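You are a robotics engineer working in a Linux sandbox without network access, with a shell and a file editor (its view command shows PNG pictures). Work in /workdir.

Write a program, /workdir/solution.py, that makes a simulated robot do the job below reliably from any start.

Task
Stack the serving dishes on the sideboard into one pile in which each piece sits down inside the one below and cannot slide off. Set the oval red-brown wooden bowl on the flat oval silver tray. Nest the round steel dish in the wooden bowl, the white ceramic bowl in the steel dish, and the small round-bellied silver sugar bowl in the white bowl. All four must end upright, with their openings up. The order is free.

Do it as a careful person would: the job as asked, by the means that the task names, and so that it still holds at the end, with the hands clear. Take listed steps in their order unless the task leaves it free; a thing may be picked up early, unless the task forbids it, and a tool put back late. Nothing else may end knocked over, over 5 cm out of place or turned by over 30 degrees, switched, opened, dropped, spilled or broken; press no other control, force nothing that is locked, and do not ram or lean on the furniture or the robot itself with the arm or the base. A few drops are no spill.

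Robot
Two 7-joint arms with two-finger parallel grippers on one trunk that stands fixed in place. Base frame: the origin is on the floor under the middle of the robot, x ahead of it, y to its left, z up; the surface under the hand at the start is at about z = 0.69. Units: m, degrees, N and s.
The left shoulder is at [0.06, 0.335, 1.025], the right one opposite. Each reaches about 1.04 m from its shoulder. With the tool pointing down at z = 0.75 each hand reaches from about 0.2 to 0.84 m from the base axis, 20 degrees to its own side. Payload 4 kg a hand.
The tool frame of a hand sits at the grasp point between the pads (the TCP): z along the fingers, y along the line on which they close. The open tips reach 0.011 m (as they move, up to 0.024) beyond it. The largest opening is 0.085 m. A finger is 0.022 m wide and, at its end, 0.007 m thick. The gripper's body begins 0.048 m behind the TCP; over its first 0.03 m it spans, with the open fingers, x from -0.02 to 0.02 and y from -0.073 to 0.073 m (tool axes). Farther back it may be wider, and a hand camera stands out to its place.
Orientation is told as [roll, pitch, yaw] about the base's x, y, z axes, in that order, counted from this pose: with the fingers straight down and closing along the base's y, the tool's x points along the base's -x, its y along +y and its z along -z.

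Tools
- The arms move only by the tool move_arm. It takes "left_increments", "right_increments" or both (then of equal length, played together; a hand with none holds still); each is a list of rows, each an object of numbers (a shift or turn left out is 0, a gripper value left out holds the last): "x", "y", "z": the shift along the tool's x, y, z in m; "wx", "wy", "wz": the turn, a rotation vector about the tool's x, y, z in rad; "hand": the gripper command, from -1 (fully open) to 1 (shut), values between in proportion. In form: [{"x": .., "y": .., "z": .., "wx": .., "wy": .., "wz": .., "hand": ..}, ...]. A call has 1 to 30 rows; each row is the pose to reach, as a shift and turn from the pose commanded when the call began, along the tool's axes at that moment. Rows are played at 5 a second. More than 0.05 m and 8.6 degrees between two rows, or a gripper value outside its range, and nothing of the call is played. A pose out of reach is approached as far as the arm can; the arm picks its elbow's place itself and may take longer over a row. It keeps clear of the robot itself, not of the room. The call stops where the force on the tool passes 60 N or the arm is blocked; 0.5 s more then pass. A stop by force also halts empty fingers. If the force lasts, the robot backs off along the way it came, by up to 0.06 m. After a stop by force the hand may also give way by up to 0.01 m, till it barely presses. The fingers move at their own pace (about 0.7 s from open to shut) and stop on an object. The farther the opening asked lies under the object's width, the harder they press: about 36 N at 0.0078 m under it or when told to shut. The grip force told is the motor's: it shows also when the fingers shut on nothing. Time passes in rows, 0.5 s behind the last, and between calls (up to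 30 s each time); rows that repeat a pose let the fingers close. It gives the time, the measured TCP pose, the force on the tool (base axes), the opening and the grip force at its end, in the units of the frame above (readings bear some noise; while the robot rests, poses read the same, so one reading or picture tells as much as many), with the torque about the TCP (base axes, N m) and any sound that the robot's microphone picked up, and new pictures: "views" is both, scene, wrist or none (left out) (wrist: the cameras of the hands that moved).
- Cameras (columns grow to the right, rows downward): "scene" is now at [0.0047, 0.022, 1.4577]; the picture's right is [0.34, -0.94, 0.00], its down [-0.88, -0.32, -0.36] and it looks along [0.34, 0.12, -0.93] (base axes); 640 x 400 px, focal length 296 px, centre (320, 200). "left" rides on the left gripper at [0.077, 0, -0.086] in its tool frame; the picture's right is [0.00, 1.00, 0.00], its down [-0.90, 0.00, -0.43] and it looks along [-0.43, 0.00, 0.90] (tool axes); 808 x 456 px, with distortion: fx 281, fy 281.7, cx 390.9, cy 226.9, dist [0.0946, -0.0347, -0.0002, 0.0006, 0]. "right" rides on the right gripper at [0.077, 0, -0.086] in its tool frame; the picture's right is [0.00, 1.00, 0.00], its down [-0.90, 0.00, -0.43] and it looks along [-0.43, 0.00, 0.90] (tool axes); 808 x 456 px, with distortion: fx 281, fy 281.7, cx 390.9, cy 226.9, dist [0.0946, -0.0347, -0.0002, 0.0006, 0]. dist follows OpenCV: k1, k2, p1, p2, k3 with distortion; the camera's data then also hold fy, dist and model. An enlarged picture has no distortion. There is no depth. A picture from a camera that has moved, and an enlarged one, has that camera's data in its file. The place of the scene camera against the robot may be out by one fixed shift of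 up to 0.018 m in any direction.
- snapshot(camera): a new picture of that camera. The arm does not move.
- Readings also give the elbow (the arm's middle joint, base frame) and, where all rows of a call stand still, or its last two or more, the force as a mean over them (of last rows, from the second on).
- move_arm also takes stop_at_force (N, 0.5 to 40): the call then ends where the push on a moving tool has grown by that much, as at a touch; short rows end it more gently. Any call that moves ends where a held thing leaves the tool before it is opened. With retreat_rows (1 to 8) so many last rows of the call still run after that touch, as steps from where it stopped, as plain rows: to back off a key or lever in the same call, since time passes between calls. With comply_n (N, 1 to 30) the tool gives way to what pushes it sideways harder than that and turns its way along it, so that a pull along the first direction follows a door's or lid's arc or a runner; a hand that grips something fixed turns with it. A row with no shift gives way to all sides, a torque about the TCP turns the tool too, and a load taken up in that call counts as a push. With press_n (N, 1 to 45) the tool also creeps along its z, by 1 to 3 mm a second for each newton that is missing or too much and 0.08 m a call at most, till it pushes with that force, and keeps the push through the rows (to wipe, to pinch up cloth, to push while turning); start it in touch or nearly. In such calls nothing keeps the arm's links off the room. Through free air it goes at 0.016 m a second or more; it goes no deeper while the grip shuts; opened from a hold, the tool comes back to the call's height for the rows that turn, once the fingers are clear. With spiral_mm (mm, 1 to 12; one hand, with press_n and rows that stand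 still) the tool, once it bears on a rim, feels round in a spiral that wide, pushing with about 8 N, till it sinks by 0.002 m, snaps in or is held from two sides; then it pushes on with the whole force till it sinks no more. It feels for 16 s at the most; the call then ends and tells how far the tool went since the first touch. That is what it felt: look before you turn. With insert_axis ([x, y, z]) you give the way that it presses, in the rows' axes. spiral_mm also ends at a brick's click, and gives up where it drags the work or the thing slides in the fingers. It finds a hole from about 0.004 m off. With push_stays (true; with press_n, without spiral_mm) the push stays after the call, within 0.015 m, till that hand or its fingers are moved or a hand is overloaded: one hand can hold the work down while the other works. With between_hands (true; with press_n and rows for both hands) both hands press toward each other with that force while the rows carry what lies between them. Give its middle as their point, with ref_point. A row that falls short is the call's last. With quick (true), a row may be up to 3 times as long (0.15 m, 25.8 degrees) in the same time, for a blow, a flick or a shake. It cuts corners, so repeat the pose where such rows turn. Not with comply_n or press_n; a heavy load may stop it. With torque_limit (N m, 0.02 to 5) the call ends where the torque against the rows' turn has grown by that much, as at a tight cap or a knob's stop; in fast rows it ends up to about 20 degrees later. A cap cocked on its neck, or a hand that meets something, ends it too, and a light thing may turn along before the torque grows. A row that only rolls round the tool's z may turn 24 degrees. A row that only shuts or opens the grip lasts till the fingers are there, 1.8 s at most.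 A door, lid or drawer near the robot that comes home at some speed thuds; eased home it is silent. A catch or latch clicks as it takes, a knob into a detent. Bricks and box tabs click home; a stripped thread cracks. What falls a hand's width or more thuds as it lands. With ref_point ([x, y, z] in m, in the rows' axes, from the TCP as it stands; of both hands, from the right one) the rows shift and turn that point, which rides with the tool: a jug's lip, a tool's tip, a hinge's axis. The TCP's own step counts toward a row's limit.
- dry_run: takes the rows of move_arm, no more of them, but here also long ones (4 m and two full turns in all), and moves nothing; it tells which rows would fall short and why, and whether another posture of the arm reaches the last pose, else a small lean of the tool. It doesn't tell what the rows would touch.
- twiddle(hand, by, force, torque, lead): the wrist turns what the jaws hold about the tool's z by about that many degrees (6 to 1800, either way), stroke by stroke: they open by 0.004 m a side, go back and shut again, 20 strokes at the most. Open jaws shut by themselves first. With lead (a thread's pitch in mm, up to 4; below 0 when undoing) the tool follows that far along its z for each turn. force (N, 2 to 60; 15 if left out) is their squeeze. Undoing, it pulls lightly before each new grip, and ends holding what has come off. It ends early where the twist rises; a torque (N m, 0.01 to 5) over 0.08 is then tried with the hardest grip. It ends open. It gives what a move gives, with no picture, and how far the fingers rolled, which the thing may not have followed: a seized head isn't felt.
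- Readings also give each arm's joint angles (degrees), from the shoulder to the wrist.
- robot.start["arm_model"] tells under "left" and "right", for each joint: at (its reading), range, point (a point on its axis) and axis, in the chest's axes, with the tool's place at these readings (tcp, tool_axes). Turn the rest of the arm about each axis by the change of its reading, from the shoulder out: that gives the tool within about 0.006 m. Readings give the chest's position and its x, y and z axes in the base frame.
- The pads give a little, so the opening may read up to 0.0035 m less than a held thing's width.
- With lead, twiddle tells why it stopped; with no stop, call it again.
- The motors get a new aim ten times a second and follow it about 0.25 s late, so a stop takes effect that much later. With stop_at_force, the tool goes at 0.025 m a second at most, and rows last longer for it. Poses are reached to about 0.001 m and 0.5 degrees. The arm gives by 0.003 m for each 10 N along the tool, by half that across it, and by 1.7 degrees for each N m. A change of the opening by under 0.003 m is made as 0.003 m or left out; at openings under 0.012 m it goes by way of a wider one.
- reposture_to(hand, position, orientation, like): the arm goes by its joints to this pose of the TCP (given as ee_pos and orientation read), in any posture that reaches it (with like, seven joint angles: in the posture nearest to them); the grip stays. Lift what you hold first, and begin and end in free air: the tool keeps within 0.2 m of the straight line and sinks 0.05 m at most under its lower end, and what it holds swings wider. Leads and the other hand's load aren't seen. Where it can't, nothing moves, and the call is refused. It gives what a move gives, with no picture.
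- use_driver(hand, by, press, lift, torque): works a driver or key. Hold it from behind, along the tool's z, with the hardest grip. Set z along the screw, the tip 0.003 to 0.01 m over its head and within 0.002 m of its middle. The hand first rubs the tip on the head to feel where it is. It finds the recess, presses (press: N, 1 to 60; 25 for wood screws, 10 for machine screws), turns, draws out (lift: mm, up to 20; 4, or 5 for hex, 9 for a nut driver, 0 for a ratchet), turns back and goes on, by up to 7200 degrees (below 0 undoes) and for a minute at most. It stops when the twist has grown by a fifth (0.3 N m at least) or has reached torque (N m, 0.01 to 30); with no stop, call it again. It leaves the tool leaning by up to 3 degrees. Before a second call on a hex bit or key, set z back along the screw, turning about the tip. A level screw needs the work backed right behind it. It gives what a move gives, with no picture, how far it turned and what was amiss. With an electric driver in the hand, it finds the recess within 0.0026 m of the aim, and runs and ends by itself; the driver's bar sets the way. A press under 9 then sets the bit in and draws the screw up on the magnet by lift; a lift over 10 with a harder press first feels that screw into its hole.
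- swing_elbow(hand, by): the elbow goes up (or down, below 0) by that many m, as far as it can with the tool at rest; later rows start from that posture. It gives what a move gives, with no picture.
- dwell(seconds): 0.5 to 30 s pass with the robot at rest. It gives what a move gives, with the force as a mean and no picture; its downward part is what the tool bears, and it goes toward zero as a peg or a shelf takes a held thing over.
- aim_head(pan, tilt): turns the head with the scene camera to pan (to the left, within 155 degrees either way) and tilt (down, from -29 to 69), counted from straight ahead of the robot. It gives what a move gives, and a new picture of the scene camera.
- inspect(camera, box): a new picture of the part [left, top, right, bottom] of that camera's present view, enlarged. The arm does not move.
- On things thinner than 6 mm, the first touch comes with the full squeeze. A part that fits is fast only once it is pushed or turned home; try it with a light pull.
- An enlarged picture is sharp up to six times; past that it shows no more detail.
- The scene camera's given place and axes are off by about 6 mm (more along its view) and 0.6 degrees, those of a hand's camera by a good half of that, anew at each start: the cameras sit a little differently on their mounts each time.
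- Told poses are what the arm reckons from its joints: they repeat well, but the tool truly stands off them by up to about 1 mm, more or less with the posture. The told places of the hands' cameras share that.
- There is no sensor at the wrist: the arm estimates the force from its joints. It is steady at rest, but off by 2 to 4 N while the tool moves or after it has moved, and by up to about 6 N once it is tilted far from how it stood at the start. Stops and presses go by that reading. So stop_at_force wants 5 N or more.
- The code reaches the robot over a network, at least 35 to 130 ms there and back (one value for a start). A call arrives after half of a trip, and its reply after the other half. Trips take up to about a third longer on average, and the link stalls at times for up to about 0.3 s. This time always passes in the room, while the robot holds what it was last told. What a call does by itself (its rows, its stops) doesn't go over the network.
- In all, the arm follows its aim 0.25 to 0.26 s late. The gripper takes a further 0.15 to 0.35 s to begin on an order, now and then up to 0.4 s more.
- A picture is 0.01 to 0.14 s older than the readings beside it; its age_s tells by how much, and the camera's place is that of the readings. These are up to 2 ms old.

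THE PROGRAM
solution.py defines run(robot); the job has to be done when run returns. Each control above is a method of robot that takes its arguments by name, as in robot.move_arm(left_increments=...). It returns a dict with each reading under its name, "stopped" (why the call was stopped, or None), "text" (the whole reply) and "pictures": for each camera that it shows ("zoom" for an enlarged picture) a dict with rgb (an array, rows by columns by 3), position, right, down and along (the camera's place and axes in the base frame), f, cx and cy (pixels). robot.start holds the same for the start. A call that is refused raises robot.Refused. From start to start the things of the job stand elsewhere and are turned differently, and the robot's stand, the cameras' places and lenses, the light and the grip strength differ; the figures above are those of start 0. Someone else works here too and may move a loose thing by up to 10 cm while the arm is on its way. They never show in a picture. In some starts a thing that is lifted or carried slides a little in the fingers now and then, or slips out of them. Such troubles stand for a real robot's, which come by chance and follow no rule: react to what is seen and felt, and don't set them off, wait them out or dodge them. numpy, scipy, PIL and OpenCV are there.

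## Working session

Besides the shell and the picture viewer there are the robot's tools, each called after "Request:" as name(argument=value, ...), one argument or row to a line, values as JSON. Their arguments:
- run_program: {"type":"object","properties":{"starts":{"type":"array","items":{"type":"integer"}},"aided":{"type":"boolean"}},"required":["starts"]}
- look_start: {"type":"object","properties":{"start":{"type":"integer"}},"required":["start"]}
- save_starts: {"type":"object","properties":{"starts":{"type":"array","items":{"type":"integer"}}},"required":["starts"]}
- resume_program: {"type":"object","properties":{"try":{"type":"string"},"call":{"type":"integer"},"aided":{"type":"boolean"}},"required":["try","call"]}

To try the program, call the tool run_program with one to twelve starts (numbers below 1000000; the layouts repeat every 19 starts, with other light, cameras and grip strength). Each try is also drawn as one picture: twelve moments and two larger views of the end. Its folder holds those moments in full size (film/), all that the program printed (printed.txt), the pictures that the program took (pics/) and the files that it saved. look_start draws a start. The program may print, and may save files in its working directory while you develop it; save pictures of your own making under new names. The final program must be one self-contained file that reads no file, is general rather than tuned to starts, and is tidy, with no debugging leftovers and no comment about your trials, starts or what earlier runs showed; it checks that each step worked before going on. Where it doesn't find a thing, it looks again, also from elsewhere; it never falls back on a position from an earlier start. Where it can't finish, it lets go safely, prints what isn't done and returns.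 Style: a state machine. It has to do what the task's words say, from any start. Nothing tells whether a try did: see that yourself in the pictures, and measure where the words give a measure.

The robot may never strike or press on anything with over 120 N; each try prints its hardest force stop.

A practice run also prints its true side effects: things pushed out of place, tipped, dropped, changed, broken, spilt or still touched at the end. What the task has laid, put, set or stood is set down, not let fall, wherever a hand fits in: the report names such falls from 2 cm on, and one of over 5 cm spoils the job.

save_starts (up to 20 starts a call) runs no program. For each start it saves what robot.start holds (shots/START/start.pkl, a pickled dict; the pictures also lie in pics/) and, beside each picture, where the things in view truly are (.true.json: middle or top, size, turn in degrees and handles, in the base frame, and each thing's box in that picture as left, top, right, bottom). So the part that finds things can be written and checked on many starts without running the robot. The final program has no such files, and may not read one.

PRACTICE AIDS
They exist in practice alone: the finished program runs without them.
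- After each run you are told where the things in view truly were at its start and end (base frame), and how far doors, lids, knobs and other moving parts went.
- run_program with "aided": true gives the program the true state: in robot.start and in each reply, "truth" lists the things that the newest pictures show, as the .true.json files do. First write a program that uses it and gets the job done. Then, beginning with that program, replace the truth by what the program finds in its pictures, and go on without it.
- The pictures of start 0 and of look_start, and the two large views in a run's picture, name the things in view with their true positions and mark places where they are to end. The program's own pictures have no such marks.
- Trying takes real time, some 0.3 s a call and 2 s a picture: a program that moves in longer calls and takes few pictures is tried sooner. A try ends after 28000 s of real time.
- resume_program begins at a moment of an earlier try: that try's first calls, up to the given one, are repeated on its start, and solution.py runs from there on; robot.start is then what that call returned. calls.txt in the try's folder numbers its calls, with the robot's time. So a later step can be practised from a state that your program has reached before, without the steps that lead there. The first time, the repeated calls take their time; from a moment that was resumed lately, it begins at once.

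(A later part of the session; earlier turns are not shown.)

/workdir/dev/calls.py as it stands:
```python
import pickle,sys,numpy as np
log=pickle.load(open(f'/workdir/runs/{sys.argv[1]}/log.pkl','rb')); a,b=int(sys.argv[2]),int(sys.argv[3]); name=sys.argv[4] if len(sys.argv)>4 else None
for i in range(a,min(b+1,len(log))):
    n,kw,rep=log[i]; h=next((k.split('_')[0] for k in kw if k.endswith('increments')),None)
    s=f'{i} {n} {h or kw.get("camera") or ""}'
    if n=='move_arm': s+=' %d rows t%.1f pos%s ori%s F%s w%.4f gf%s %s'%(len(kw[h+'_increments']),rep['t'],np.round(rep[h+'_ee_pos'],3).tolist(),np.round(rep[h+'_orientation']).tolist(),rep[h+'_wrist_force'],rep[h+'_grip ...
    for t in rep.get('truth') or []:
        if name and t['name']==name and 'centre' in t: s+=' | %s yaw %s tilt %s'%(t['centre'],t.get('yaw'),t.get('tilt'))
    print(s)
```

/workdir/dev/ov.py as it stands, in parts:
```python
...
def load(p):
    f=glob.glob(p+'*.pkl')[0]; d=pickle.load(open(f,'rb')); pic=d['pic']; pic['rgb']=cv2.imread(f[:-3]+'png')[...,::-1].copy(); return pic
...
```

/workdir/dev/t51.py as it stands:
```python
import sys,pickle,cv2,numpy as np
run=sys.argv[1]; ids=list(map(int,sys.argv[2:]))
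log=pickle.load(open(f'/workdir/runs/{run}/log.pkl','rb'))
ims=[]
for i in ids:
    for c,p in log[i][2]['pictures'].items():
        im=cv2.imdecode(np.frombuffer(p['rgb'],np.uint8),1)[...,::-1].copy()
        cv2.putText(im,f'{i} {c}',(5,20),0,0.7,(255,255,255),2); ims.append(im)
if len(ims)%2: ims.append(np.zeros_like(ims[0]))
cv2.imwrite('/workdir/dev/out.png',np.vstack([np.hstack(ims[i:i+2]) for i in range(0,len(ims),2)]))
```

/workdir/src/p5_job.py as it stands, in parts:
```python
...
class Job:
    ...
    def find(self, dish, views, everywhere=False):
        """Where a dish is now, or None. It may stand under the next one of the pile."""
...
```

Request:
run_program(
  starts=[96,107,110,111,112,113],
)

```text
start 96: the program ran to its end; ended at 771 s after 287 calls; force stops 0; side effects: sugar bowl tipped; sugar bowl on the floor; picture: runs/033_start96/film.png
truly, at the start (base frame, m): wooden bowl middle [0.394, -0.149, 0.719], turned -98.0 degrees; silver tray middle [0.381, 0.176, 0.695], turned -92.0 degrees; steel parts dish middle [0.384, -0.452, 0.711], turned 4.0 degrees; wooden bowl top [0.394, -0.149, 0.698], turned -98.0 degrees; water bowl middle [0.591, -0.52, 0.719], turned -52.0 degrees; parts dish top [0.384, -0.452, 0.704], turned 4.0 degrees; silver sugar bowl middle [0.313, 0.469, 0.729], turned 76.0 degrees; water bowl top [0.591, -0.52, 0.695], turned -52.0 degrees; top left small parts cabinet drawer middle [0.559, -0.675, 0.938], slid to 0.0 (shut 0.0, open 0.125); sealed napkin carton middle [0.538, 0.085, 0.764], turned -87.0 degrees; moth sticker middle [0.315, -0.005, 0.691], its own corners [[0.31, 0.041, 0.69], [0.27, -0.017, 0.69], [0.319, -0.051, 0.69], [0.359, 0.006, 0.69]], 100% lying open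; second left small parts cabinet drawer middle [0.559, -0.675, 0.865], slid to 0.0 (shut 0.0, open 0.125); napkin stand middle [0.538, 0.09, 0.767], turned -87.0 degrees; top second small parts cabinet drawer middle [0.559, -0.772, 0.938], slid to 0.0 (shut 0.0, open 0.125); candle lantern middle [0.6, -0.147, 0.792], turned -86.0 degrees; pillar candle middle [0.6, -0.147, 0.751], turned -90.0 degrees
truly, at the end (base frame, m): wooden bowl middle [0.38, 0.179, 0.722], turned -92.0 degrees; silver tray middle [0.381, 0.176, 0.695], turned -92.0 degrees; steel parts dish middle [0.38, 0.175, 0.739], turned -1.0 degrees; wooden bowl top [0.38, 0.179, 0.701], turned -92.0 degrees; water bowl middle [0.38, 0.179, 0.765], turned 11.0 degrees; parts dish top [0.38, 0.175, 0.732], turned -1.0 degrees; water bowl top [0.38, 0.18, 0.74], turned 11.0 degrees; loudspeaker middle [0.549, 0.364, 0.825], turned -93.0 degrees; speaker volume knob middle [0.455, 0.399, 0.736], turned to 0.0 degrees (shut 0.0, open 270.0); pepper shaker middle [0.552, -0.331, 0.734], turned -90.0 degrees; salt shaker middle [0.564, -0.281, 0.734], turned -90.0 degrees
truly, parts that move: top left small parts cabinet drawer slides from 0 (shut) to 125 (open) mm: 0 at the start, 0 to 0 on the way, 0 at the end; second left small parts cabinet drawer slides from 0 (shut) to 125 (open) mm: 0 at the start, 0 to 0 on the way, 0 at the end; top second small parts cabinet drawer slides from 0 (shut) to 125 (open) mm: 0 at the start, 0 to 0 on the way, 0 at the end; third left small parts cabinet drawer slides from 0 (shut) to 125 (open) mm: 0 at the start, 0 to 0 on the way, 0 at the end; second second small parts cabinet drawer slides from 0 (shut) to 125 (open) mm: 0 at the start, 0 to 0 on the way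, 0 at the end; speaker volume knob turns from 0 (shut) to 270 (open) degrees: 0 at the start, 0 to 0 on the way, 0 at the end; third second small parts cabinet drawer slides from 0 (shut) to 125 (open) mm: 0 at the start, 0 to 0 on the way, 0 at the end; top third small parts cabinet drawer slides from 0 (shut) to 125 (open) mm: 0 at the start, 0 to 0 on the way, 0 at the end
The sugar bowl slipped out.
Not found: sugar bowl
Not found: sugar bowl
Not found: sugar bowl
Not found: sugar bowl
Not found: sugar bowl
Not done: the sugar bowl doesn't sit in the white bowl.

start 107: the program ran to its end; ended at 338 s after 160 calls; force stops 0; side effects: none; picture: runs/033_start107/film.png
truly, at the start (base frame, m): wooden bowl middle [0.355, -0.168, 0.719], turned 68.0 degrees; silver tray middle [0.322, 0.167, 0.696], turned 85.0 degrees; steel parts dish middle [0.361, -0.528, 0.711], turned -3.0 degrees; wooden bowl top [0.355, -0.168, 0.698], turned 68.0 degrees; water bowl middle [0.607, -0.462, 0.719], turned -79.0 degrees; parts dish top [0.361, -0.528, 0.704], turned -3.0 degrees; silver sugar bowl middle [0.339, 0.494, 0.729], turned -67.0 degrees; water bowl top [0.607, -0.462, 0.695], turned -79.0 degrees; top left small parts cabinet drawer middle [0.559, -0.625, 0.938], slid to -0.0 (shut 0.0, open 0.125); second left small parts cabinet drawer middle [0.559, -0.625, 0.865], slid to 0.0 (shut 0.0, open 0.125); top second small parts cabinet drawer middle [0.559, -0.722, 0.938], slid to 0.0 (shut 0.0, open 0.125); second second small parts cabinet drawer middle [0.559, -0.722, 0.865], slid to 0.0 (shut 0.0, open 0.125); third left small parts cabinet drawer middle [0.559, -0.625, 0.792], slid to 0.0 (shut 0.0, open 0.125); third second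 small parts cabinet drawer middle [0.559, -0.722, 0.792], slid to 0.0 (shut 0.0, open 0.125); top third small parts cabinet drawer middle [0.559, -0.819, 0.938], slid to 0.0 (shut 0.0, open 0.125); bottom left small parts cabinet drawer middle [0.559, -0.625, 0.719], slid to 0.0 (shut 0.0, open 0.125)
truly, at the end (base frame, m): wooden bowl middle [0.323, 0.166, 0.722], turned 85.0 degrees; silver tray middle [0.322, 0.167, 0.695], turned 85.0 degrees; steel parts dish middle [0.323, 0.166, 0.738], turned -109.0 degrees; wooden bowl top [0.323, 0.166, 0.701], turned 85.0 degrees; water bowl middle [0.323, 0.167, 0.761], turned -6.0 degrees; parts dish top [0.323, 0.166, 0.731], turned -109.0 degrees; silver sugar bowl middle [0.325, 0.16, 0.775], turned -63.0 degrees; water bowl top [0.323, 0.166, 0.736], turned -6.0 degrees; loudspeaker middle [0.549, 0.414, 0.825], turned -93.0 degrees; speaker volume knob middle [0.455, 0.449, 0.736], turned to 0.0 degrees (shut 0.0, open 270.0); sealed napkin carton middle [0.538, 0.135, 0.764], turned -87.0 degrees; pepper shaker middle [0.552, -0.281, 0.734], turned -90.0 degrees; top left small parts cabinet drawer middle [0.559, -0.625, 0.938], slid to -0.0 (shut 0.0, open 0.125); salt shaker middle [0.564, -0.231, 0.734], turned -90.0 degrees
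truly, parts that move: top left small parts cabinet drawer slides from 0 (shut) to 125 (open) mm: -0 at the start, -0 to -0 on the way, -0 at the end; second left small parts cabinet drawer slides from 0 (shut) to 125 (open) mm: 0 at the start, 0 to 0 on the way, 0 at the end; top second small parts cabinet drawer slides from 0 (shut) to 125 (open) mm: 0 at the start, 0 to 0 on the way, 0 at the end; second second small parts cabinet drawer slides from 0 (shut) to 125 (open) mm: 0 at the start, 0 to 0 on the way, 0 at the end; third left small parts cabinet drawer slides from 0 (shut) to 125 (open) mm: 0 at the start, 0 to 0 on the way, 0 at the end; third second small parts cabinet drawer slides from 0 (shut) to 125 (open) mm: 0 at the start, 0 to 0 on the way, 0 at the end; top third small parts cabinet drawer slides from 0 (shut) to 125 (open) mm: 0 at the start, 0 to 0 on the way, 0 at the end; bottom left small parts cabinet drawer slides from 0 (shut) to 125 (open) mm: 0 at the start, 0 to 0 on the way, 0 at the end
The pile is complete.

start 110: the program ran to its end; ended at 379 s after 173 calls; force stops 0; side effects: none; picture: runs/033_start110/film.png
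truly, at the start (base frame, m): wooden bowl middle [0.394, -0.199, 0.719], turned -98.0 degrees; silver tray middle [0.381, 0.126, 0.695], turned -92.0 degrees; steel parts dish middle [0.355, -0.511, 0.711], turned -125.0 degrees; wooden bowl top [0.394, -0.199, 0.698], turned -98.0 degrees; water bowl middle [0.588, -0.566, 0.719], turned 145.0 degrees; parts dish top [0.355, -0.511, 0.704], turned -125.0 degrees; silver sugar bowl middle [0.349, 0.427, 0.729], turned 59.0 degrees; water bowl top [0.588, -0.566, 0.695], turned 145.0 degrees; top left small parts cabinet drawer middle [0.559, -0.725, 0.938], slid to 0.0 (shut 0.0, open 0.125); pepper shaker middle [0.552, -0.381, 0.734], turned -90.0 degrees; sealed napkin carton middle [0.537, 0.035, 0.764], turned -87.0 degrees; second left small parts cabinet drawer middle [0.559, -0.725, 0.865], slid to 0.0 (shut 0.0, open 0.125); salt shaker middle [0.564, -0.331, 0.734], turned -90.0 degrees; moth sticker middle [0.315, -0.055, 0.691], its own corners [[0.31, -0.009, 0.69], [0.27, -0.067, 0.69], [0.319, -0.101, 0.69], [0.359, -0.044, 0.69]], 100% lying open; napkin stand middle [0.538, 0.04, 0.767], turned -87.0 degrees; third left small parts cabinet drawer middle [0.559, -0.725, 0.792], slid to 0.0 (shut 0.0, open 0.125)
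truly, at the end (base frame, m): wooden bowl middle [0.379, 0.127, 0.722], turned -93.0 degrees; silver tray middle [0.381, 0.126, 0.695], turned -92.0 degrees; steel parts dish middle [0.38, 0.126, 0.738], turned -129.0 degrees; wooden bowl top [0.379, 0.127, 0.701], turned -93.0 degrees; water bowl middle [0.38, 0.126, 0.761], turned 129.0 degrees; parts dish top [0.38, 0.126, 0.731], turned -129.0 degrees; silver sugar bowl middle [0.375, 0.135, 0.775], turned 65.0 degrees; water bowl top [0.38, 0.126, 0.736], turned 129.0 degrees; loudspeaker middle [0.549, 0.314, 0.825], turned -93.0 degrees; speaker volume knob middle [0.455, 0.349, 0.736], turned to 0.0 degrees (shut 0.0, open 270.0); pepper shaker middle [0.552, -0.381, 0.734], turned -90.0 degrees; salt shaker middle [0.564, -0.331, 0.734], turned -90.0 degrees
truly, parts that move: top left small parts cabinet drawer slides from 0 (shut) to 125 (open) mm: 0 at the start, 0 to 0 on the way, 0 at the end; second left small parts cabinet drawer slides from 0 (shut) to 125 (open) mm: 0 at the start, 0 to 0 on the way, 0 at the end; third left small parts cabinet drawer slides from 0 (shut) to 125 (open) mm: 0 at the start, 0 to 0 on the way, 0 at the end; speaker volume knob turns from 0 (shut) to 270 (open) degrees: 0 at the start, 0 to 0 on the way, 0 at the end; top second small parts cabinet drawer slides from 0 (shut) to 125 (open) mm: 0 at the start, 0 to 0 on the way, 0 at the end; second second small parts cabinet drawer slides from 0 (shut) to 125 (open) mm: 0 at the start, 0 to 0 on the way, 0 at the end; top sideboard drawer slides from 0 (shut) to 300 (open) mm: 0 at the start, 0 to 0 on the way, 0 at the end; window end sideboard door turns from 0 (shut) to 100 (open) degrees: 0 at the start, 0 to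 0 on the way, 0 at the end
The sugar bowl isn't between the fingers.
The pile is complete.

start 111: the program ran to its end; ended at 330 s after 158 calls; force stops 0; side effects: none; picture: runs/033_start111/film.png
truly, at the start (base frame, m): wooden bowl middle [0.436, 0.01, 0.719], turned -87.0 degrees; silver tray middle [0.431, 0.326, 0.695], turned -92.0 degrees; steel parts dish middle [0.408, -0.309, 0.711], turned 7.0 degrees; wooden bowl top [0.436, 0.01, 0.698], turned -87.0 degrees; water bowl middle [0.597, -0.379, 0.719], turned 170.0 degrees; parts dish top [0.408, -0.309, 0.704], turned 7.0 degrees; silver sugar bowl middle [0.427, 0.557, 0.729], turned -125.0 degrees; water bowl top [0.597, -0.379, 0.695], turned 170.0 degrees; sealed napkin carton middle [0.588, 0.235, 0.764], turned -87.0 degrees; napkin stand middle [0.588, 0.24, 0.767], turned -87.0 degrees; candle lantern middle [0.65, 0.003, 0.792], turned -86.0 degrees; pillar candle middle [0.65, 0.003, 0.751], turned -90.0 degrees; moth sticker middle [0.365, 0.145, 0.691], its own corners [[0.36, 0.191, 0.69], [0.32, 0.133, 0.69], [0.369, 0.099, 0.69], [0.409, 0.156, 0.69]], 100% lying open; top left small parts cabinet drawer middle [0.609, -0.525, 0.938], slid to 0.0 (shut 0.0, open 0.125); pepper shaker middle [0.602, -0.181, 0.734], turned -90.0 degrees; salt shaker middle [0.614, -0.131, 0.734], turned -90.0 degrees
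truly, at the end (base frame, m): wooden bowl middle [0.432, 0.325, 0.722], turned -95.0 degrees; silver tray middle [0.431, 0.326, 0.695], turned -92.0 degrees; steel parts dish middle [0.432, 0.325, 0.736], turned 4.0 degrees; wooden bowl top [0.432, 0.325, 0.701], turned -95.0 degrees; water bowl middle [0.432, 0.325, 0.759], turned -76.0 degrees; parts dish top [0.432, 0.325, 0.729], turned 4.0 degrees; silver sugar bowl middle [0.428, 0.319, 0.773], turned -121.0 degrees; water bowl top [0.432, 0.325, 0.735], turned -76.0 degrees; top left small parts cabinet drawer middle [0.609, -0.525, 0.938], slid to 0.0 (shut 0.0, open 0.125); moth sticker middle [0.365, 0.145, 0.691], its own corners [[0.36, 0.191, 0.69], [0.32, 0.133, 0.69], [0.369, 0.099, 0.69], [0.409, 0.156, 0.69]], 100% lying open; sealed napkin carton middle [0.588, 0.235, 0.764], turned -87.0 degrees; second left small parts cabinet drawer middle [0.609, -0.525, 0.865], slid to 0.0 (shut 0.0, open 0.125); loudspeaker middle [0.599, 0.514, 0.825], turned -93.0 degrees
truly, parts that move: top left small parts cabinet drawer slides from 0 (shut) to 125 (open) mm: 0 at the start, 0 to 0 on the way, 0 at the end; second left small parts cabinet drawer slides from 0 (shut) to 125 (open) mm: 0 at the start, 0 to 0 on the way, 0 at the end; top second small parts cabinet drawer slides from 0 (shut) to 125 (open) mm: 0 at the start, 0 to 0 on the way, 0 at the end; third left small parts cabinet drawer slides from 0 (shut) to 125 (open) mm: 0 at the start, 0 to 0 on the way, 0 at the end; speaker volume knob turns from 0 (shut) to 270 (open) degrees: 0 at the start, 0 to 0 on the way, 0 at the end; second second small parts cabinet drawer slides from 0 (shut) to 125 (open) mm: 0 at the start, 0 to 0 on the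 way, 0 at the end; second third small parts cabinet drawer slides from 0 (shut) to 125 (open) mm: 0 at the start, 0 to 0 on the way, 0 at the end; third second small parts cabinet drawer slides from 0 (shut) to 125 (open) mm: 0 at the start, 0 to 0 on the way, 0 at the end
The pile is complete.

start 112: the program ran to its end; ended at 384 s after 175 calls; force stops 0; side effects: none; picture: runs/033_start112/film.png
truly, at the start (base frame, m): wooden bowl middle [0.425, -0.311, 0.719], turned -89.0 degrees; silver tray middle [0.431, 0.126, 0.695], turned -92.0 degrees; steel parts dish middle [0.429, -0.581, 0.711], turned -3.0 degrees; wooden bowl top [0.425, -0.311, 0.698], turned -89.0 degrees; water bowl middle [0.619, -0.591, 0.719], turned -82.0 degrees; parts dish top [0.429, -0.581, 0.704], turned -3.0 degrees; silver sugar bowl middle [0.382, 0.353, 0.729], turned 40.0 degrees; water bowl top [0.619, -0.591, 0.695], turned -82.0 degrees; top left small parts cabinet drawer middle [0.609, -0.724, 0.938], slid to 0.0 (shut 0.0, open 0.125); second left small parts cabinet drawer middle [0.609, -0.724, 0.865], slid to 0.0 (shut 0.0, open 0.125); top second small parts cabinet drawer middle [0.609, -0.821, 0.938], slid to 0.0 (shut 0.0, open 0.125); moth sticker middle [0.365, -0.055, 0.691], its own corners [[0.36, -0.009, 0.69], [0.32, -0.067, 0.69], [0.369, -0.101, 0.69], [0.409, -0.044, 0.69]], 100% lying open; sealed napkin carton middle [0.587, 0.035, 0.764], turned -87.0 degrees; third left small parts cabinet drawer middle [0.609, -0.724, 0.792], slid to 0.0 (shut 0.0, open 0.125); second second small parts cabinet drawer middle [0.609, -0.821, 0.865], slid to 0.0 (shut 0.0, open 0.125); napkin stand middle [0.588, 0.04, 0.767],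 turned -87.0 degrees
truly, at the end (base frame, m): wooden bowl middle [0.431, 0.123, 0.722], turned -91.0 degrees; silver tray middle [0.431, 0.126, 0.695], turned -92.0 degrees; steel parts dish middle [0.431, 0.121, 0.738], turned 23.0 degrees; water bowl middle [0.431, 0.121, 0.761], turned -53.0 degrees; silver sugar bowl middle [0.433, 0.12, 0.775], turned 42.0 degrees; loudspeaker middle [0.599, 0.314, 0.825], turned -93.0 degrees; speaker volume knob middle [0.505, 0.349, 0.736], turned to 0.0 degrees (shut 0.0, open 270.0)
truly, parts that move: top left small parts cabinet drawer slides from 0 (shut) to 125 (open) mm: 0 at the start, 0 to 0 on the way, 0 at the end; second left small parts cabinet drawer slides from 0 (shut) to 125 (open) mm: 0 at the start, 0 to 0 on the way, 0 at the end; top second small parts cabinet drawer slides from 0 (shut) to 125 (open) mm: 0 at the start, 0 to 0 on the way, 0 at the end; third left small parts cabinet drawer slides from 0 (shut) to 125 (open) mm: 0 at the start, 0 to 0 on the way, 0 at the end; second second small parts cabinet drawer slides from 0 (shut) to 125 (open) mm: 0 at the start, 0 to 0 on the way, 0 at the end; speaker volume knob turns from 0 (shut) to 270 (open) degrees: 0 at the start, 0 to 0 on the way, 0 at the end; top third small parts cabinet drawer slides from 0 (shut) to 125 (open) mm: 0 at the start, 0 to 0 on the way, 0 at the end; top sideboard drawer slides from 0 (shut) to 300 (open) mm: 0 at the start, 0 to 0 on the way, 0 at the end
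The sugar bowl isn't between the fingers.
The pile is complete.

start 113: the program ran to its end; ended at 392 s after 189 calls; force stops 0; side effects: none; picture: runs/033_start113/film.png
truly, at the start (base frame, m): wooden bowl middle [0.394, -0.099, 0.719], turned -98.0 degrees; silver tray middle [0.348, 0.284, 0.695], turned -94.0 degrees; steel parts dish middle [0.37, -0.37, 0.711], turned -90.0 degrees; wooden bowl top [0.394, -0.099, 0.698], turned -98.0 degrees; water bowl middle [0.407, -0.555, 0.719], turned 162.0 degrees; parts dish top [0.37, -0.37, 0.704], turned -90.0 degrees; silver sugar bowl middle [0.327, 0.579, 0.729], turned 29.0 degrees; water bowl top [0.407, -0.555, 0.695], turned 162.0 degrees; top left small parts cabinet drawer middle [0.559, -0.625, 0.938], slid to 0.0 (shut 0.0, open 0.125); second left small parts cabinet drawer middle [0.559, -0.625, 0.865], slid to 0.0 (shut 0.0, open 0.125); third left small parts cabinet drawer middle [0.559, -0.625, 0.792], slid to 0.0 (shut 0.0, open 0.125); top second small parts cabinet drawer middle [0.559, -0.722, 0.938], slid to 0.0 (shut 0.0, open 0.125); second second small parts cabinet drawer middle [0.559, -0.722, 0.865], slid to 0.0 (shut 0.0, open 0.125); bottom left small parts cabinet drawer middle [0.559, -0.625, 0.719], slid to 0.0 (shut 0.0, open 0.125); third second small parts cabinet drawer middle [0.559, -0.722, 0.792], slid to 0.0 (shut 0.0, open 0.125); moth sticker middle [0.315, 0.045, 0.691], its own corners [[0.31, 0.091, 0.69], [0.27, 0.033, 0.69], [0.319, -0.001, 0.69], [0.359, 0.056, 0.69]], 100% lying open
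truly, at the end (base frame, m): wooden bowl middle [0.345, 0.282, 0.722], turned -98.0 degrees; silver tray middle [0.348, 0.284, 0.695], turned -94.0 degrees; steel parts dish middle [0.345, 0.283, 0.738], turned -159.0 degrees; wooden bowl top [0.345, 0.282, 0.701], turned -98.0 degrees; water bowl middle [0.345, 0.281, 0.764], turned 35.0 degrees; parts dish top [0.346, 0.283, 0.731], turned -159.0 degrees; silver sugar bowl middle [0.349, 0.284, 0.779], turned 41.0 degrees; water bowl top [0.346, 0.282, 0.74], turned 35.0 degrees; loudspeaker middle [0.549, 0.414, 0.825], turned -93.0 degrees; speaker volume knob middle [0.455, 0.449, 0.736], turned to 0.0 degrees (shut 0.0, open 270.0); sealed napkin carton middle [0.538, 0.135, 0.764], turned -87.0 degrees; pepper shaker middle [0.552, -0.281, 0.734], turned -90.0 degrees; top left small parts cabinet drawer middle [0.559, -0.625, 0.938], slid to 0.0 (shut 0.0, open 0.125); salt shaker middle [0.564, -0.231, 0.734], turned -90.0 degrees
truly, parts that move: top left small parts cabinet drawer slides from 0 (shut) to 125 (open) mm: 0 at the start, 0 to 0 on the way, 0 at the end; second left small parts cabinet drawer slides from 0 (shut) to 125 (open) mm: 0 at the start, 0 to 0 on the way, 0 at the end; third left small parts cabinet drawer slides from 0 (shut) to 125 (open) mm: 0 at the start, 0 to 0 on the way, 0 at the end; top second small parts cabinet drawer slides from 0 (shut) to 125 (open) mm: 0 at the start, 0 to 0 on the way, 0 at the end; second second small parts cabinet drawer slides from 0 (shut) to 125 (open) mm: 0 at the start, 0 to 0 on the way, 0 at the end; bottom left small parts cabinet drawer slides from 0 (shut) to 125 (open) mm: 0 at the start, 0 to 0 on the way, 0 at the end; third second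 small parts cabinet drawer slides from 0 (shut) to 125 (open) mm: 0 at the start, 0 to 0 on the way, 0 at the end; speaker volume knob turns from 0 (shut) to 270 (open) degrees: 0 at the start, 0 to 0 on the way, 0 at the end
The sugar bowl needs a new grip.
The pile is complete.
```

```bash
cd /workdir; awk '$1>=120' runs/033_start96/trace.txt | cut -c1-260 | head -14; python dev/calls.py 033_start96 130 150 | cut -c1-220; for s in 110 112 113; do echo == $s; grep -A14 "CHOOSE.*sugar->" runs/033_start$s/trace.txt | cut -c1-200 | head -22; done
```

```text
127 281s SURVEY sugar 1.62/2.0 [0.307 0.459 0.767] t0 | white 1.42/3.6 [0.381 0.178 0.790] t0 | steel  [0.381 0.178 0.759] t0 | wood c0.83 c0.81 [0.380 0.177 0.751] t0 | tray c1.35 c1.36 [0.382 0.176 0.701] t0
130 290s CHOOSE left sugar->white side -150->-152 yaw 120->118
135 299s REACH  1.94/0.9 [0.309 0.460 0.767] t0 | 1.55/0.8 [0.310 0.461 0.767] t0
137 303s GRIP   w0.0101 Fz-3
140 306s CARRY  HELD 0.80,0.78,0.77,0.76/1.0 [0.306 0.461 0.792] t1 lean16 pitch-1 deep21 | white 1.56/1.0 [0.380 0.185 0.790] t0 | !!@140  row 7 (left hand): the held thing left the tool; the commanded p
140 306s CARRY  >>> The sugar bowl slipped out.
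151 326s SURVEY sugar 0.23/2.9 0.45/2.9 0.43/3.0 0.29/1.8 0.55/3.0 T0.69/3.2 T0.70/3.0 T0.54/3.3 T0.68/3.4 T0.60/3.0 T0.69/3.1 NONE | white 1.48/3.0 [0.379 0.180 0.790] t0 | steel  [0.379 0.180 0.759] t0 | wood c0.80 c0.77 [0.380 0.177 0.751] t0 | tray c1.18 c
177 392s SWEEP  sugar 0.26/4.8 0.39/6.2 0.43/4.0 0.38/7.0 0.34/4.9 T0.59/6.9 T0.49/6.6 T0.49/6.6 T0.61/6.9 T0.54/6.8 T0.55/2.9 NONE | white 1.43/6.0 [0.382 0.178 0.790] t0 | steel  [0.382 0.178 0.759] t0 | wood c0.77 c0.76 [0.380 0.177 0.751] t0 | tray c1.05 c
203 473s SWEEP  sugar 0.13/4.0 0.39/6.2 0.33/5.0 0.37/4.2 0.51/3.2 T0.69/4.9 T0.71/5.2 T0.70/5.6 T0.77/3.5 T0.67/3.1 T0.68/4.5 NONE | white 1.42/4.6 [0.381 0.178 0.790] t0 | steel  [0.381 0.178 0.759] t0 | wood c0.75 c0.68 [0.380 0.177 0.751] t0 | tray c1.21 c
229 554s SWEEP  sugar 0.22/4.6 0.50/5.3 0.34/4.3 0.42/7.0 0.31/5.4 T0.64/6.8 T0.57/6.6 T0.64/3.0 T0.62/6.7 T0.50/5.5 T0.45/6.6 NONE | white 1.44/5.8 [0.382 0.178 0.790] t0 | steel  [0.382 0.178 0.759] t0 | wood c0.77 c0.72 [0.380 0.177 0.751] t0 | tray c1.16 c
255 637s SWEEP  sugar 0.24/4.8 0.38/6.1 0.48/3.9 0.41/7.0 0.34/4.9 T0.59/6.9 T0.49/6.6 T0.44/6.6 T0.56/3.0 T0.49/6.3 T0.45/6.4 NONE | white 1.44/6.0 [0.382 0.178 0.790] t0 | steel  [0.382 0.178 0.759] t0 | wood c0.79 c0.79 [0.380 0.177 0.751] t0 | tray c1.05 c
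281 718s SWEEP  sugar 0.14/4.0 0.36/4.2 0.35/5.0 0.42/2.2 0.46/3.2 T0.73/5.2 T0.68/5.2 T0.82/3.4 T0.66/4.5 T0.57/5.1 T0.67/3.0 NONE | white 1.39/4.6 [0.381 0.179 0.790] t0 | steel  [0.381 0.179 0.759] t0 | wood c0.74 c0.66 [0.380 0.177 0.751] t0 | tray c1.23 c
287 771s GIVE_UP >>> Not done: the sugar bowl doesn't sit in the white bowl.
130 dry_run left
131 move_arm left 3 rows t291.9 pos[0.42, 0.3, 1.1] ori[-0.0, -0.0, 127.0] F[0.2, 0.4, 0.1] w0.0364 gf0.0 
132 move_arm left 13 rows t295.2 pos[0.292, 0.449, 0.825] ori[16.0, 0.0, 120.0] F[2.9, -0.4, 1.9] w0.0364 gf0.1 
133 snapshot left
134 move_arm left 16 rows t299.4 pos[0.279, 0.442, 0.768] ori[16.0, 0.0, 120.0] F[1.0, 0.6, 1.4] w0.0364 gf0.2 
135 snapshot left
136 move_arm left 3 rows t301.4 pos[0.278, 0.442, 0.768] ori[16.0, 0.0, 120.0] F[0.5, 0.3, 1.7] w0.0101 gf37.9 
137 move_arm left 4 rows t302.8 pos[0.278, 0.442, 0.793] ori[16.0, 0.0, 120.0] F[1.4, -0.8, -2.8] w0.0101 gf37.5 
138 snapshot left
139 snapshot right
140 move_arm left 9 rows t306.0 pos[0.308, 0.343, 0.85] ori[16.0, -1.0, 120.0] F[1.0, 0.1, 0.5] w0.0000 gf27.3 stopped in row 7 (left hand): the held thing left the tool; 
141 move_arm left 3 rows t307.8 pos[0.308, 0.343, 0.85] ori[16.0, -0.0, 120.0] F[0.4, 0.4, -0.5] w0.0220 gf0.0 
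142 move_arm left 9 rows t311.8 pos[0.327, 0.354, 0.927] ori[16.0, -0.0, 120.0] F[0.7, -0.4, 0.4] w0.0220 gf0.0 
143 snapshot left
144 snapshot right
145 move_arm left 8 rows t314.4 pos[0.42, 0.3, 1.1] ori[0.0, 0.0, 127.0] F[-0.6, 0.2, -0.4] w0.0220 gf0.0 
146 move_arm left 12 rows t317.6 pos[0.31, 0.299, 1.09] ori[-0.0, 20.0, -180.0] F[0.6, 0.4, -0.9] w0.0220 gf0.0 
147 move_arm left 3 rows t319.9 pos[0.31, 0.299, 1.09] ori[-0.0, 20.0, -180.0] F[0.6, 0.2, -0.8] w0.0853 gf0.0 
148 move_arm right 11 rows t322.7 pos[0.42, -0.3, 1.1] ori[0.0, -0.0, -127.0] F[-2.8, 1.4, -1.1] w0.0850 gf0.0 
149 move_arm right 12 rows t325.8 pos[0.31, -0.3, 1.09] ori[-0.0, 20.0, 180.0] F[-2.7, -0.7, -0.5] w0.0850 gf0.1 
150 snapshot left
== 110
129 289s CHOOSE left sugar->white side -165->-167 yaw 105->103
134 299s REACH  1.85/0.9 [0.343 0.420 0.767] t0 | 0.53/0.8 [0.346 0.419 0.767] t0 | >>> The sugar bowl isn't between the fingers.
144 318s SURVEY sugar 0.46/2.9 1.49/3.2 1.49/3.2 0.46/2.7 0.52/3.0 [0.333 0.332 0.767] t0 | white 1.40/2.8 [0.378 0.129 0.790] t0 | steel  [0.378 0.129 0.759] t0 | wood c0.72 c0.72 [0.378 0.128 0.751]
147 328s CHOOSE left sugar->white side 174->178 yaw 84->88
152 338s REACH  1.92/0.9 [0.338 0.331 0.767] t0 | 1.69/0.8 [0.337 0.330 0.767] t0
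154 342s GRIP   w0.0100 Fz-1
157 347s CARRY  HELD 0.99,0.98,0.97,0.67/1.1 [0.331 0.334 0.793] t2 lean17 pitch1 deep23 | white 1.40/1.0 [0.378 0.128 0.790] t0
159 347s CARRY  HELD 1.06,1.02,1.04,0.81/1.0 [0.376 0.126 0.886] t2 lean16 pitch-0 deep24 | white 1.39/1.4 [0.381 0.129 0.790] t0
160 354s LOWER  w0.0096 Fz6
173 379s SURVEY sugar 1.63/3.9 [0.371 0.127 0.814] t0 | white c1.22 c1.18 [0.378 0.129 0.790] t0 | steel  [0.378 0.129 0.759] t0 | wood c0.76 c0.73 [0.378 0.128 0.751] t0 | tray c1.30 c1.30 [0.381 0.1
173 379s CHOOSE >>> The pile is complete.
== 112
129 293s CHOOSE left sugar->white side 144->147 yaw 54->57
134 303s REACH  2.01/0.9 [0.376 0.345 0.767] t0 | 0.38/0.8 [0.373 0.345 0.767] t0 | >>> The sugar bowl isn't between the fingers.
144 322s SURVEY sugar 0.18/3.4 1.54/2.6 1.54/2.6 0.35/3.4 0.56/3.0 [0.437 0.402 0.767] t0 | white 1.58/3.0 [0.432 0.122 0.790] t0 | steel  [0.432 0.122 0.759] t0 | wood c0.64 c0.60 [0.430 0.121 0.748]
147 332s CHOOSE left sugar->white side -63->-63 yaw 27->27
152 343s REACH  1.95/0.9 [0.437 0.400 0.767] t0 | 1.50/0.8 [0.437 0.399 0.767] t0
154 346s GRIP   w0.0099 Fz-2
157 349s CARRY  HELD 0.96,0.96,1.00,0.75/1.0 [0.440 0.400 0.794] t2 lean18 pitch-0 deep22 | white 1.52/1.2 [0.432 0.122 0.790] t0
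160 354s CARRY  HELD 0.85,1.00,1.00,0.91/1.1 [0.406 0.297 0.847] t6 lean20 pitch5 deep18 | white 1.53/1.8 [0.432 0.122 0.790] t0
162 354s CARRY  HELD 1.03,1.01,1.00,0.88/1.0 [0.429 0.120 0.885] t1 lean21 pitch5 deep18 | white 1.56/1.4 [0.433 0.120 0.790] t0
163 360s LOWER  w0.0099 Fz4
175 384s SURVEY sugar 1.69/3.9 [0.425 0.116 0.814] t0 | white c1.33 c1.31 [0.432 0.122 0.790] t0 | steel  [0.432 0.122 0.759] t0 | wood c0.64 c0.62 [0.430 0.121 0.748] t0 | tray c1.23 c1.23 [0.432 0.1
175 384s CHOOSE >>> The pile is complete.
== 113
131 291s CHOOSE left sugar->white side 180->174 yaw 90->84
136 301s REACH  2.07/0.9 [0.316 0.574 0.767] t0 | 1.64/0.8 [0.319 0.573 0.767] t0
138 304s GRIP   w0.0101 Fz-2
140 304s CARRY  HELD 0.79,0.82,0.92,0.90/1.1 [0.313 0.578 0.778] t2 lean14 pitch0 deep9 | >>> The sugar bowl needs a new grip.
142 307s SET_DOWN w0.0101 Fz1
155 331s SURVEY sugar 1.38/2.4 [0.304 0.577 0.767] t0 | white 1.28/2.4 [0.344 0.283 0.790] t0 | steel  [0.344 0.283 0.759] t0 | wood c0.77 c0.72 [0.345 0.282 0.751] t0 | tray c1.24 c1.07 [0.348 0.284 
158 341s CHOOSE left sugar->white side 168->174 yaw 78->84
163 351s REACH  2.03/0.9 [0.303 0.576 0.767] t0 | 1.59/0.8 [0.305 0.574 0.767] t0
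165 354s GRIP   w0.0101 Fz-4
168 358s CARRY  HELD 0.87,0.93,0.92,0.92/1.0 [0.303 0.578 0.791] t1 lean17 pitch-1 deep21 | white 1.38/1.0 [0.343 0.293 0.790] t0
171 362s CARRY  HELD 0.90,0.99,0.89,0.90/1.0 [0.325 0.468 0.856] t0 lean16 pitch-0 deep22 | white 1.24/1.2 [0.343 0.292 0.790] t0
174 364s CARRY  HELD 0.88,0.95,0.85,0.84/1.1 [0.342 0.293 0.885] t0 lean16 pitch-1 deep22 | white 1.26/1.5 [0.343 0.280 0.790] t0
176 364s CARRY  HELD 1.00,0.91,0.86,0.91/1.1 [0.339 0.276 0.886] t1 lean16 pitch-0 deep23 | white 1.25/1.4 [0.344 0.279 0.790] t0
177 370s LOWER  !!@177  row 23 (left hand): the force on the tool changed by as much as  | w0.0101 Fz1
189 392s SURVEY sugar 1.40/3.3 [0.342 0.275 0.814] t0 | white c1.13 c1.02 [0.343 0.280 0.790] t0 | steel  [0.343 0.280 0.759] t0 | wood c0.75 c0.75 [0.345 0.282 0.751] t0 | tray c0.90 c0.91 [0.348 0.2
189 392s CHOOSE >>> The pile is complete.
```

```bash
cd /workdir && python dev/t51.py 033_start96 138 139 143 144; python - <<'EOF'
import pickle
log=pickle.load(open('/workdir/runs/033_start96/log.pkl','rb'))
print(log[140][1]); t=log[140][2]['text']; print(t[t.find('head pan'):][:600]); print(log[140][2]['stopped'])
for i in (141,142): t=log[i][2]['text']; print(i,t[t.find('head pan'):][:300])
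EOF
grep -H "left the tool\|needs a new grip" runs/0[1-3]*/trace.txt | cut -c6-170
```

```text
{'left_increments': [{'x': 0.0023397800648908285, 'y': -0.0003002950030000784, 'z': 0.0022230769154760743, 'wx': -2.006179862250999e-17, 'wy': 2.5994291959038174e-18, 'wz': 4.0381872340663654e-17}, {'x': 0.015413928554706524, 'y': 0.001400612191755829, 'z': 0.0027043851369972227, 'wx': -2.006179862250999e-17, 'wy': 2.5994291959038174e-18, 'wz': 4.0381872340663654e-17}, {'x': 0.03225418708580549, 'y': 0.005509107618886927, 'z': -0.0034524182282634763, 'wx': -2.006179862250999e-17, 'wy': 2.5994291959038174e-18, 'wz': 4.0381872340663654e-17}, {'x': 0.04951581115290868, 'y': 0.014057125578218671, 'z': -0.018728303606198926, 'wx': -0.0004270074489409184, 'wy': -0.0008279056754772045, 'wz': 0.001012897238646822}, {'x': 0.0670040857831116, 'y': 0.02442347407359563, 'z': -0.03541584715697588, 'wx': -0.0011816773565574016, 'wy': -0.0022950044186735743, 'wz': 0.002806111395920816}, {'x': 0.08553985730379535, 'y': 0.03378417315128268, 'z': -0.04735541459075643, 'wx': -0.0019796471938018966, 'wy': -0.0038514737606354867, 'wz': 0.0047063060336768785}, {'x': 0.10470131358093951, 'y': 0.039978142068426675, 'z': -0.04739114313418746, 'wx': -0.002802314941128569, 'wy': -0.005462237872417658, 'wz': 0.00667013872055671}, {'x': 0.11430346021287668, 'y': 0.045063771534467056, 'z': -0.05441259222737005, 'wx': -0.0032137088574926936, 'wy': -0.0062700931398825535, 'wz': 0.007654056361426719}, {'x': 0.11748706872542387, 'y': 0.046870901016066224, 'z': -0.05716811318633608, 'wx': -0.003350070163758427, 'wy': -0.006537967961685487, 'wz': 0.007980267613530075}]}
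head pan, tilt: [3.6, 67.2]
stopped in row 7 (left hand): the held thing left the tool; the commanded pose is now the measured one
stopped in row 7 (left hand): the held thing left the tool; the commanded pose is now the measured one
141 head pan, tilt: [3.6, 67.2]
heard: thud, thud
142 head pan, tilt: [3.6, 67.2]
011_start37/trace.txt:138 305s CARRY  HELD 0.98,0.90,0.82,0.99/1.0 e0,-1,1 t2/4 y1 lean13 pitch-2 deep25 | white 1.56/1.0 e-1,6,-3 t0/1 | !!@138  row 7 (left hand): 
013_start32/trace.txt: 38 112s CARRY  HELD 1.16/1.2 e2,4,-1 t3/5 y2 lean-23 pitch-2 deep24 | tray 1.80/1.0 e0,4,1 | !!@38  row 7 (right hand): the held thing left th
018_start42/trace.txt: 89 220s CARRY  HELD 1.16/1.5 e1,3,-1 t3/3 lean-21 pitch0 deep21 | wood c0.21 1.39/1.0 e0,3,0 y0 | !!@89  row 7 (right hand): the held thing le
018_start42/trace.txt: 92 224s CARRY  HELD 0.33,1.01,1.34,1.34/1.4 e1,1,0 t21/20 lean-41 pitch-5 deep3 | wood 1.04/1.4 1.11/1.4 0.64/1.4 0.68/1.3 e0,3,0 y0 | !!@92  
019_start50/trace.txt:165 358s CARRY  HELD 0.90/1.1 e2,-1,1 t1/0 y3 lean16 pitch-1 deep22 | white 1.38/1.0 e-2,12,-4 t0/2 | !!@165  row 7 (left hand): the held thing
020_start40/trace.txt: 47 134s CARRY  HELD 1.37,1.52,1.50,1.64/1.3 e-1,0,1 t3/3 y-2 lean-23 pitch2 deep5 | tray c0.95 1.53/0.6 e2,2,1 | !!@47  row 4 (right hand): th
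020_start44/trace.txt:248 548s CARRY  HELD 0.90/1.1 e2,1,-1 t1/1 y175 lean15 pitch-1 deep22 | white 1.46/1.0 e3,9,-7 t0/1 | !!@245  row 5 (left hand): the held thing
020_start45/trace.txt:122 272s CARRY  HELD 1.05,1.23,1.46,1.46/1.5 e-1,3,0 t1/1 lean-18 pitch1 deep3 | wood 1.44/1.4 e0,3,0 y0 | **MOVED@122 wooden bowl [0.331, 0.18
022_start40/trace.txt:141 924s CARRY  HELD 0.93,1.82,1.84,1.63/0.8 e2,9,-3 t21/11 y20 lean19 pitch-8 deep9 | >>> The sugar bowl needs a new grip.
028_start56/trace.txt:111 248s CARRY  HELD 1.54,1.59,1.65,1.63/1.3 e4,-4,-2 t2/1 lean-13 pitch3 deep12 | >>> The white bowl needs a new grip.
028_start58/trace.txt:105 240s CARRY  HELD 1.26/1.0 e0,-2,-1 t1/0 lean-14 pitch1 deep24 | steel 1.59/1.0 e0,0,-1 t0/1 | !!@105  row 9 (right hand): the held thing le
028_start60/trace.txt:119 262s CARRY  HELD 1.27,1.53,1.54,1.54/1.1 e0,-4,-1 t0/1 lean-13 pitch1 deep12 | >>> The white bowl needs a new grip.
029_start46/trace.txt: 87 212s CARRY  HELD 0.44,1.61,1.61,1.55/1.5 e0,1,0 t9/7 lean-29 pitch1 deep9 | wood 1.34/1.1 e0,6,-3 y0 | **MOVED@87 wooden bowl [0.382, 0.177
029_start48/trace.txt: 47 125s CARRY  HELD 1.24,1.31,1.36,1.42/1.3 e0,0,1 t2/3 y2 lean-19 pitch2 deep8 | tray 1.45/0.8 e1,1,1 | !!@47  row 6 (right hand): the held t
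029_start48/trace.txt:226 490s CARRY  HELD 0.39,1.68,1.69,1.69/1.5 e0,0,2 t13/12 lean-27 pitch2 deep7 | steel 1.27/0.9 e0,2,1 t18/18 | !!@226  row 4 (right hand): th
031_start80/trace.txt: 70 176s CARRY  HELD 1.53/1.5 [0.376 -0.393 0.756] t1 lean-20 pitch-0 deep23 | wood c0.25 0.00/0.0 0.49/0.2 0.40/0.2 0.42/0.1 T0.63/0.2 T0.28/0
032_start83/trace.txt: 85 222s CARRY  HELD 1.00/1.1 [0.395 -0.510 0.754] t2 lean-20 pitch-0 deep22 | wood c0.30 1.42/1.0 [0.332 0.183 0.748] t0 | !!@85  row 9 (right
032_start96/trace.txt:141 311s CARRY  HELD 0.29,0.43,0.41,1.01/1.0 [0.322 0.353 0.817] t33 lean-15 pitch11 deep5 | >>> The sugar bowl needs a new grip.
032_start96/trace.txt:241 599s CARRY  HELD 0.11/1.1 [0.353 0.386 0.783] t39 lean16 pitch-24 deep18 | !!@241  row 7 (left hand): the held thing left the tool; the com
032_start96/trace.txt:270 670s CARRY  HELD 0.69,0.60,0.80,0.81/1.5 [0.313 0.425 0.803] t3 lean3 pitch-51 deep-3 | >>> The sugar bowl needs a new grip.
032_start97/trace.txt: 41 120s CARRY  HELD 1.26,1.42,1.47,1.48/0.8 [0.320 -0.058 0.756] t8 lean-16 pitch7 deep9 | >>> The wooden bowl needs a new grip.
033_start113/trace.txt:140 304s CARRY  HELD 0.79,0.82,0.92,0.90/1.1 [0.313 0.578 0.778] t2 lean14 pitch0 deep9 | >>> The sugar bowl needs a new grip.
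033_start96/trace.txt:140 306s CARRY  HELD 0.80,0.78,0.77,0.76/1.0 [0.306 0.461 0.792] t1 lean16 pitch-1 deep21 | white 1.56/1.0 [0.380 0.185 0.790] t0 | !!@140  row
```

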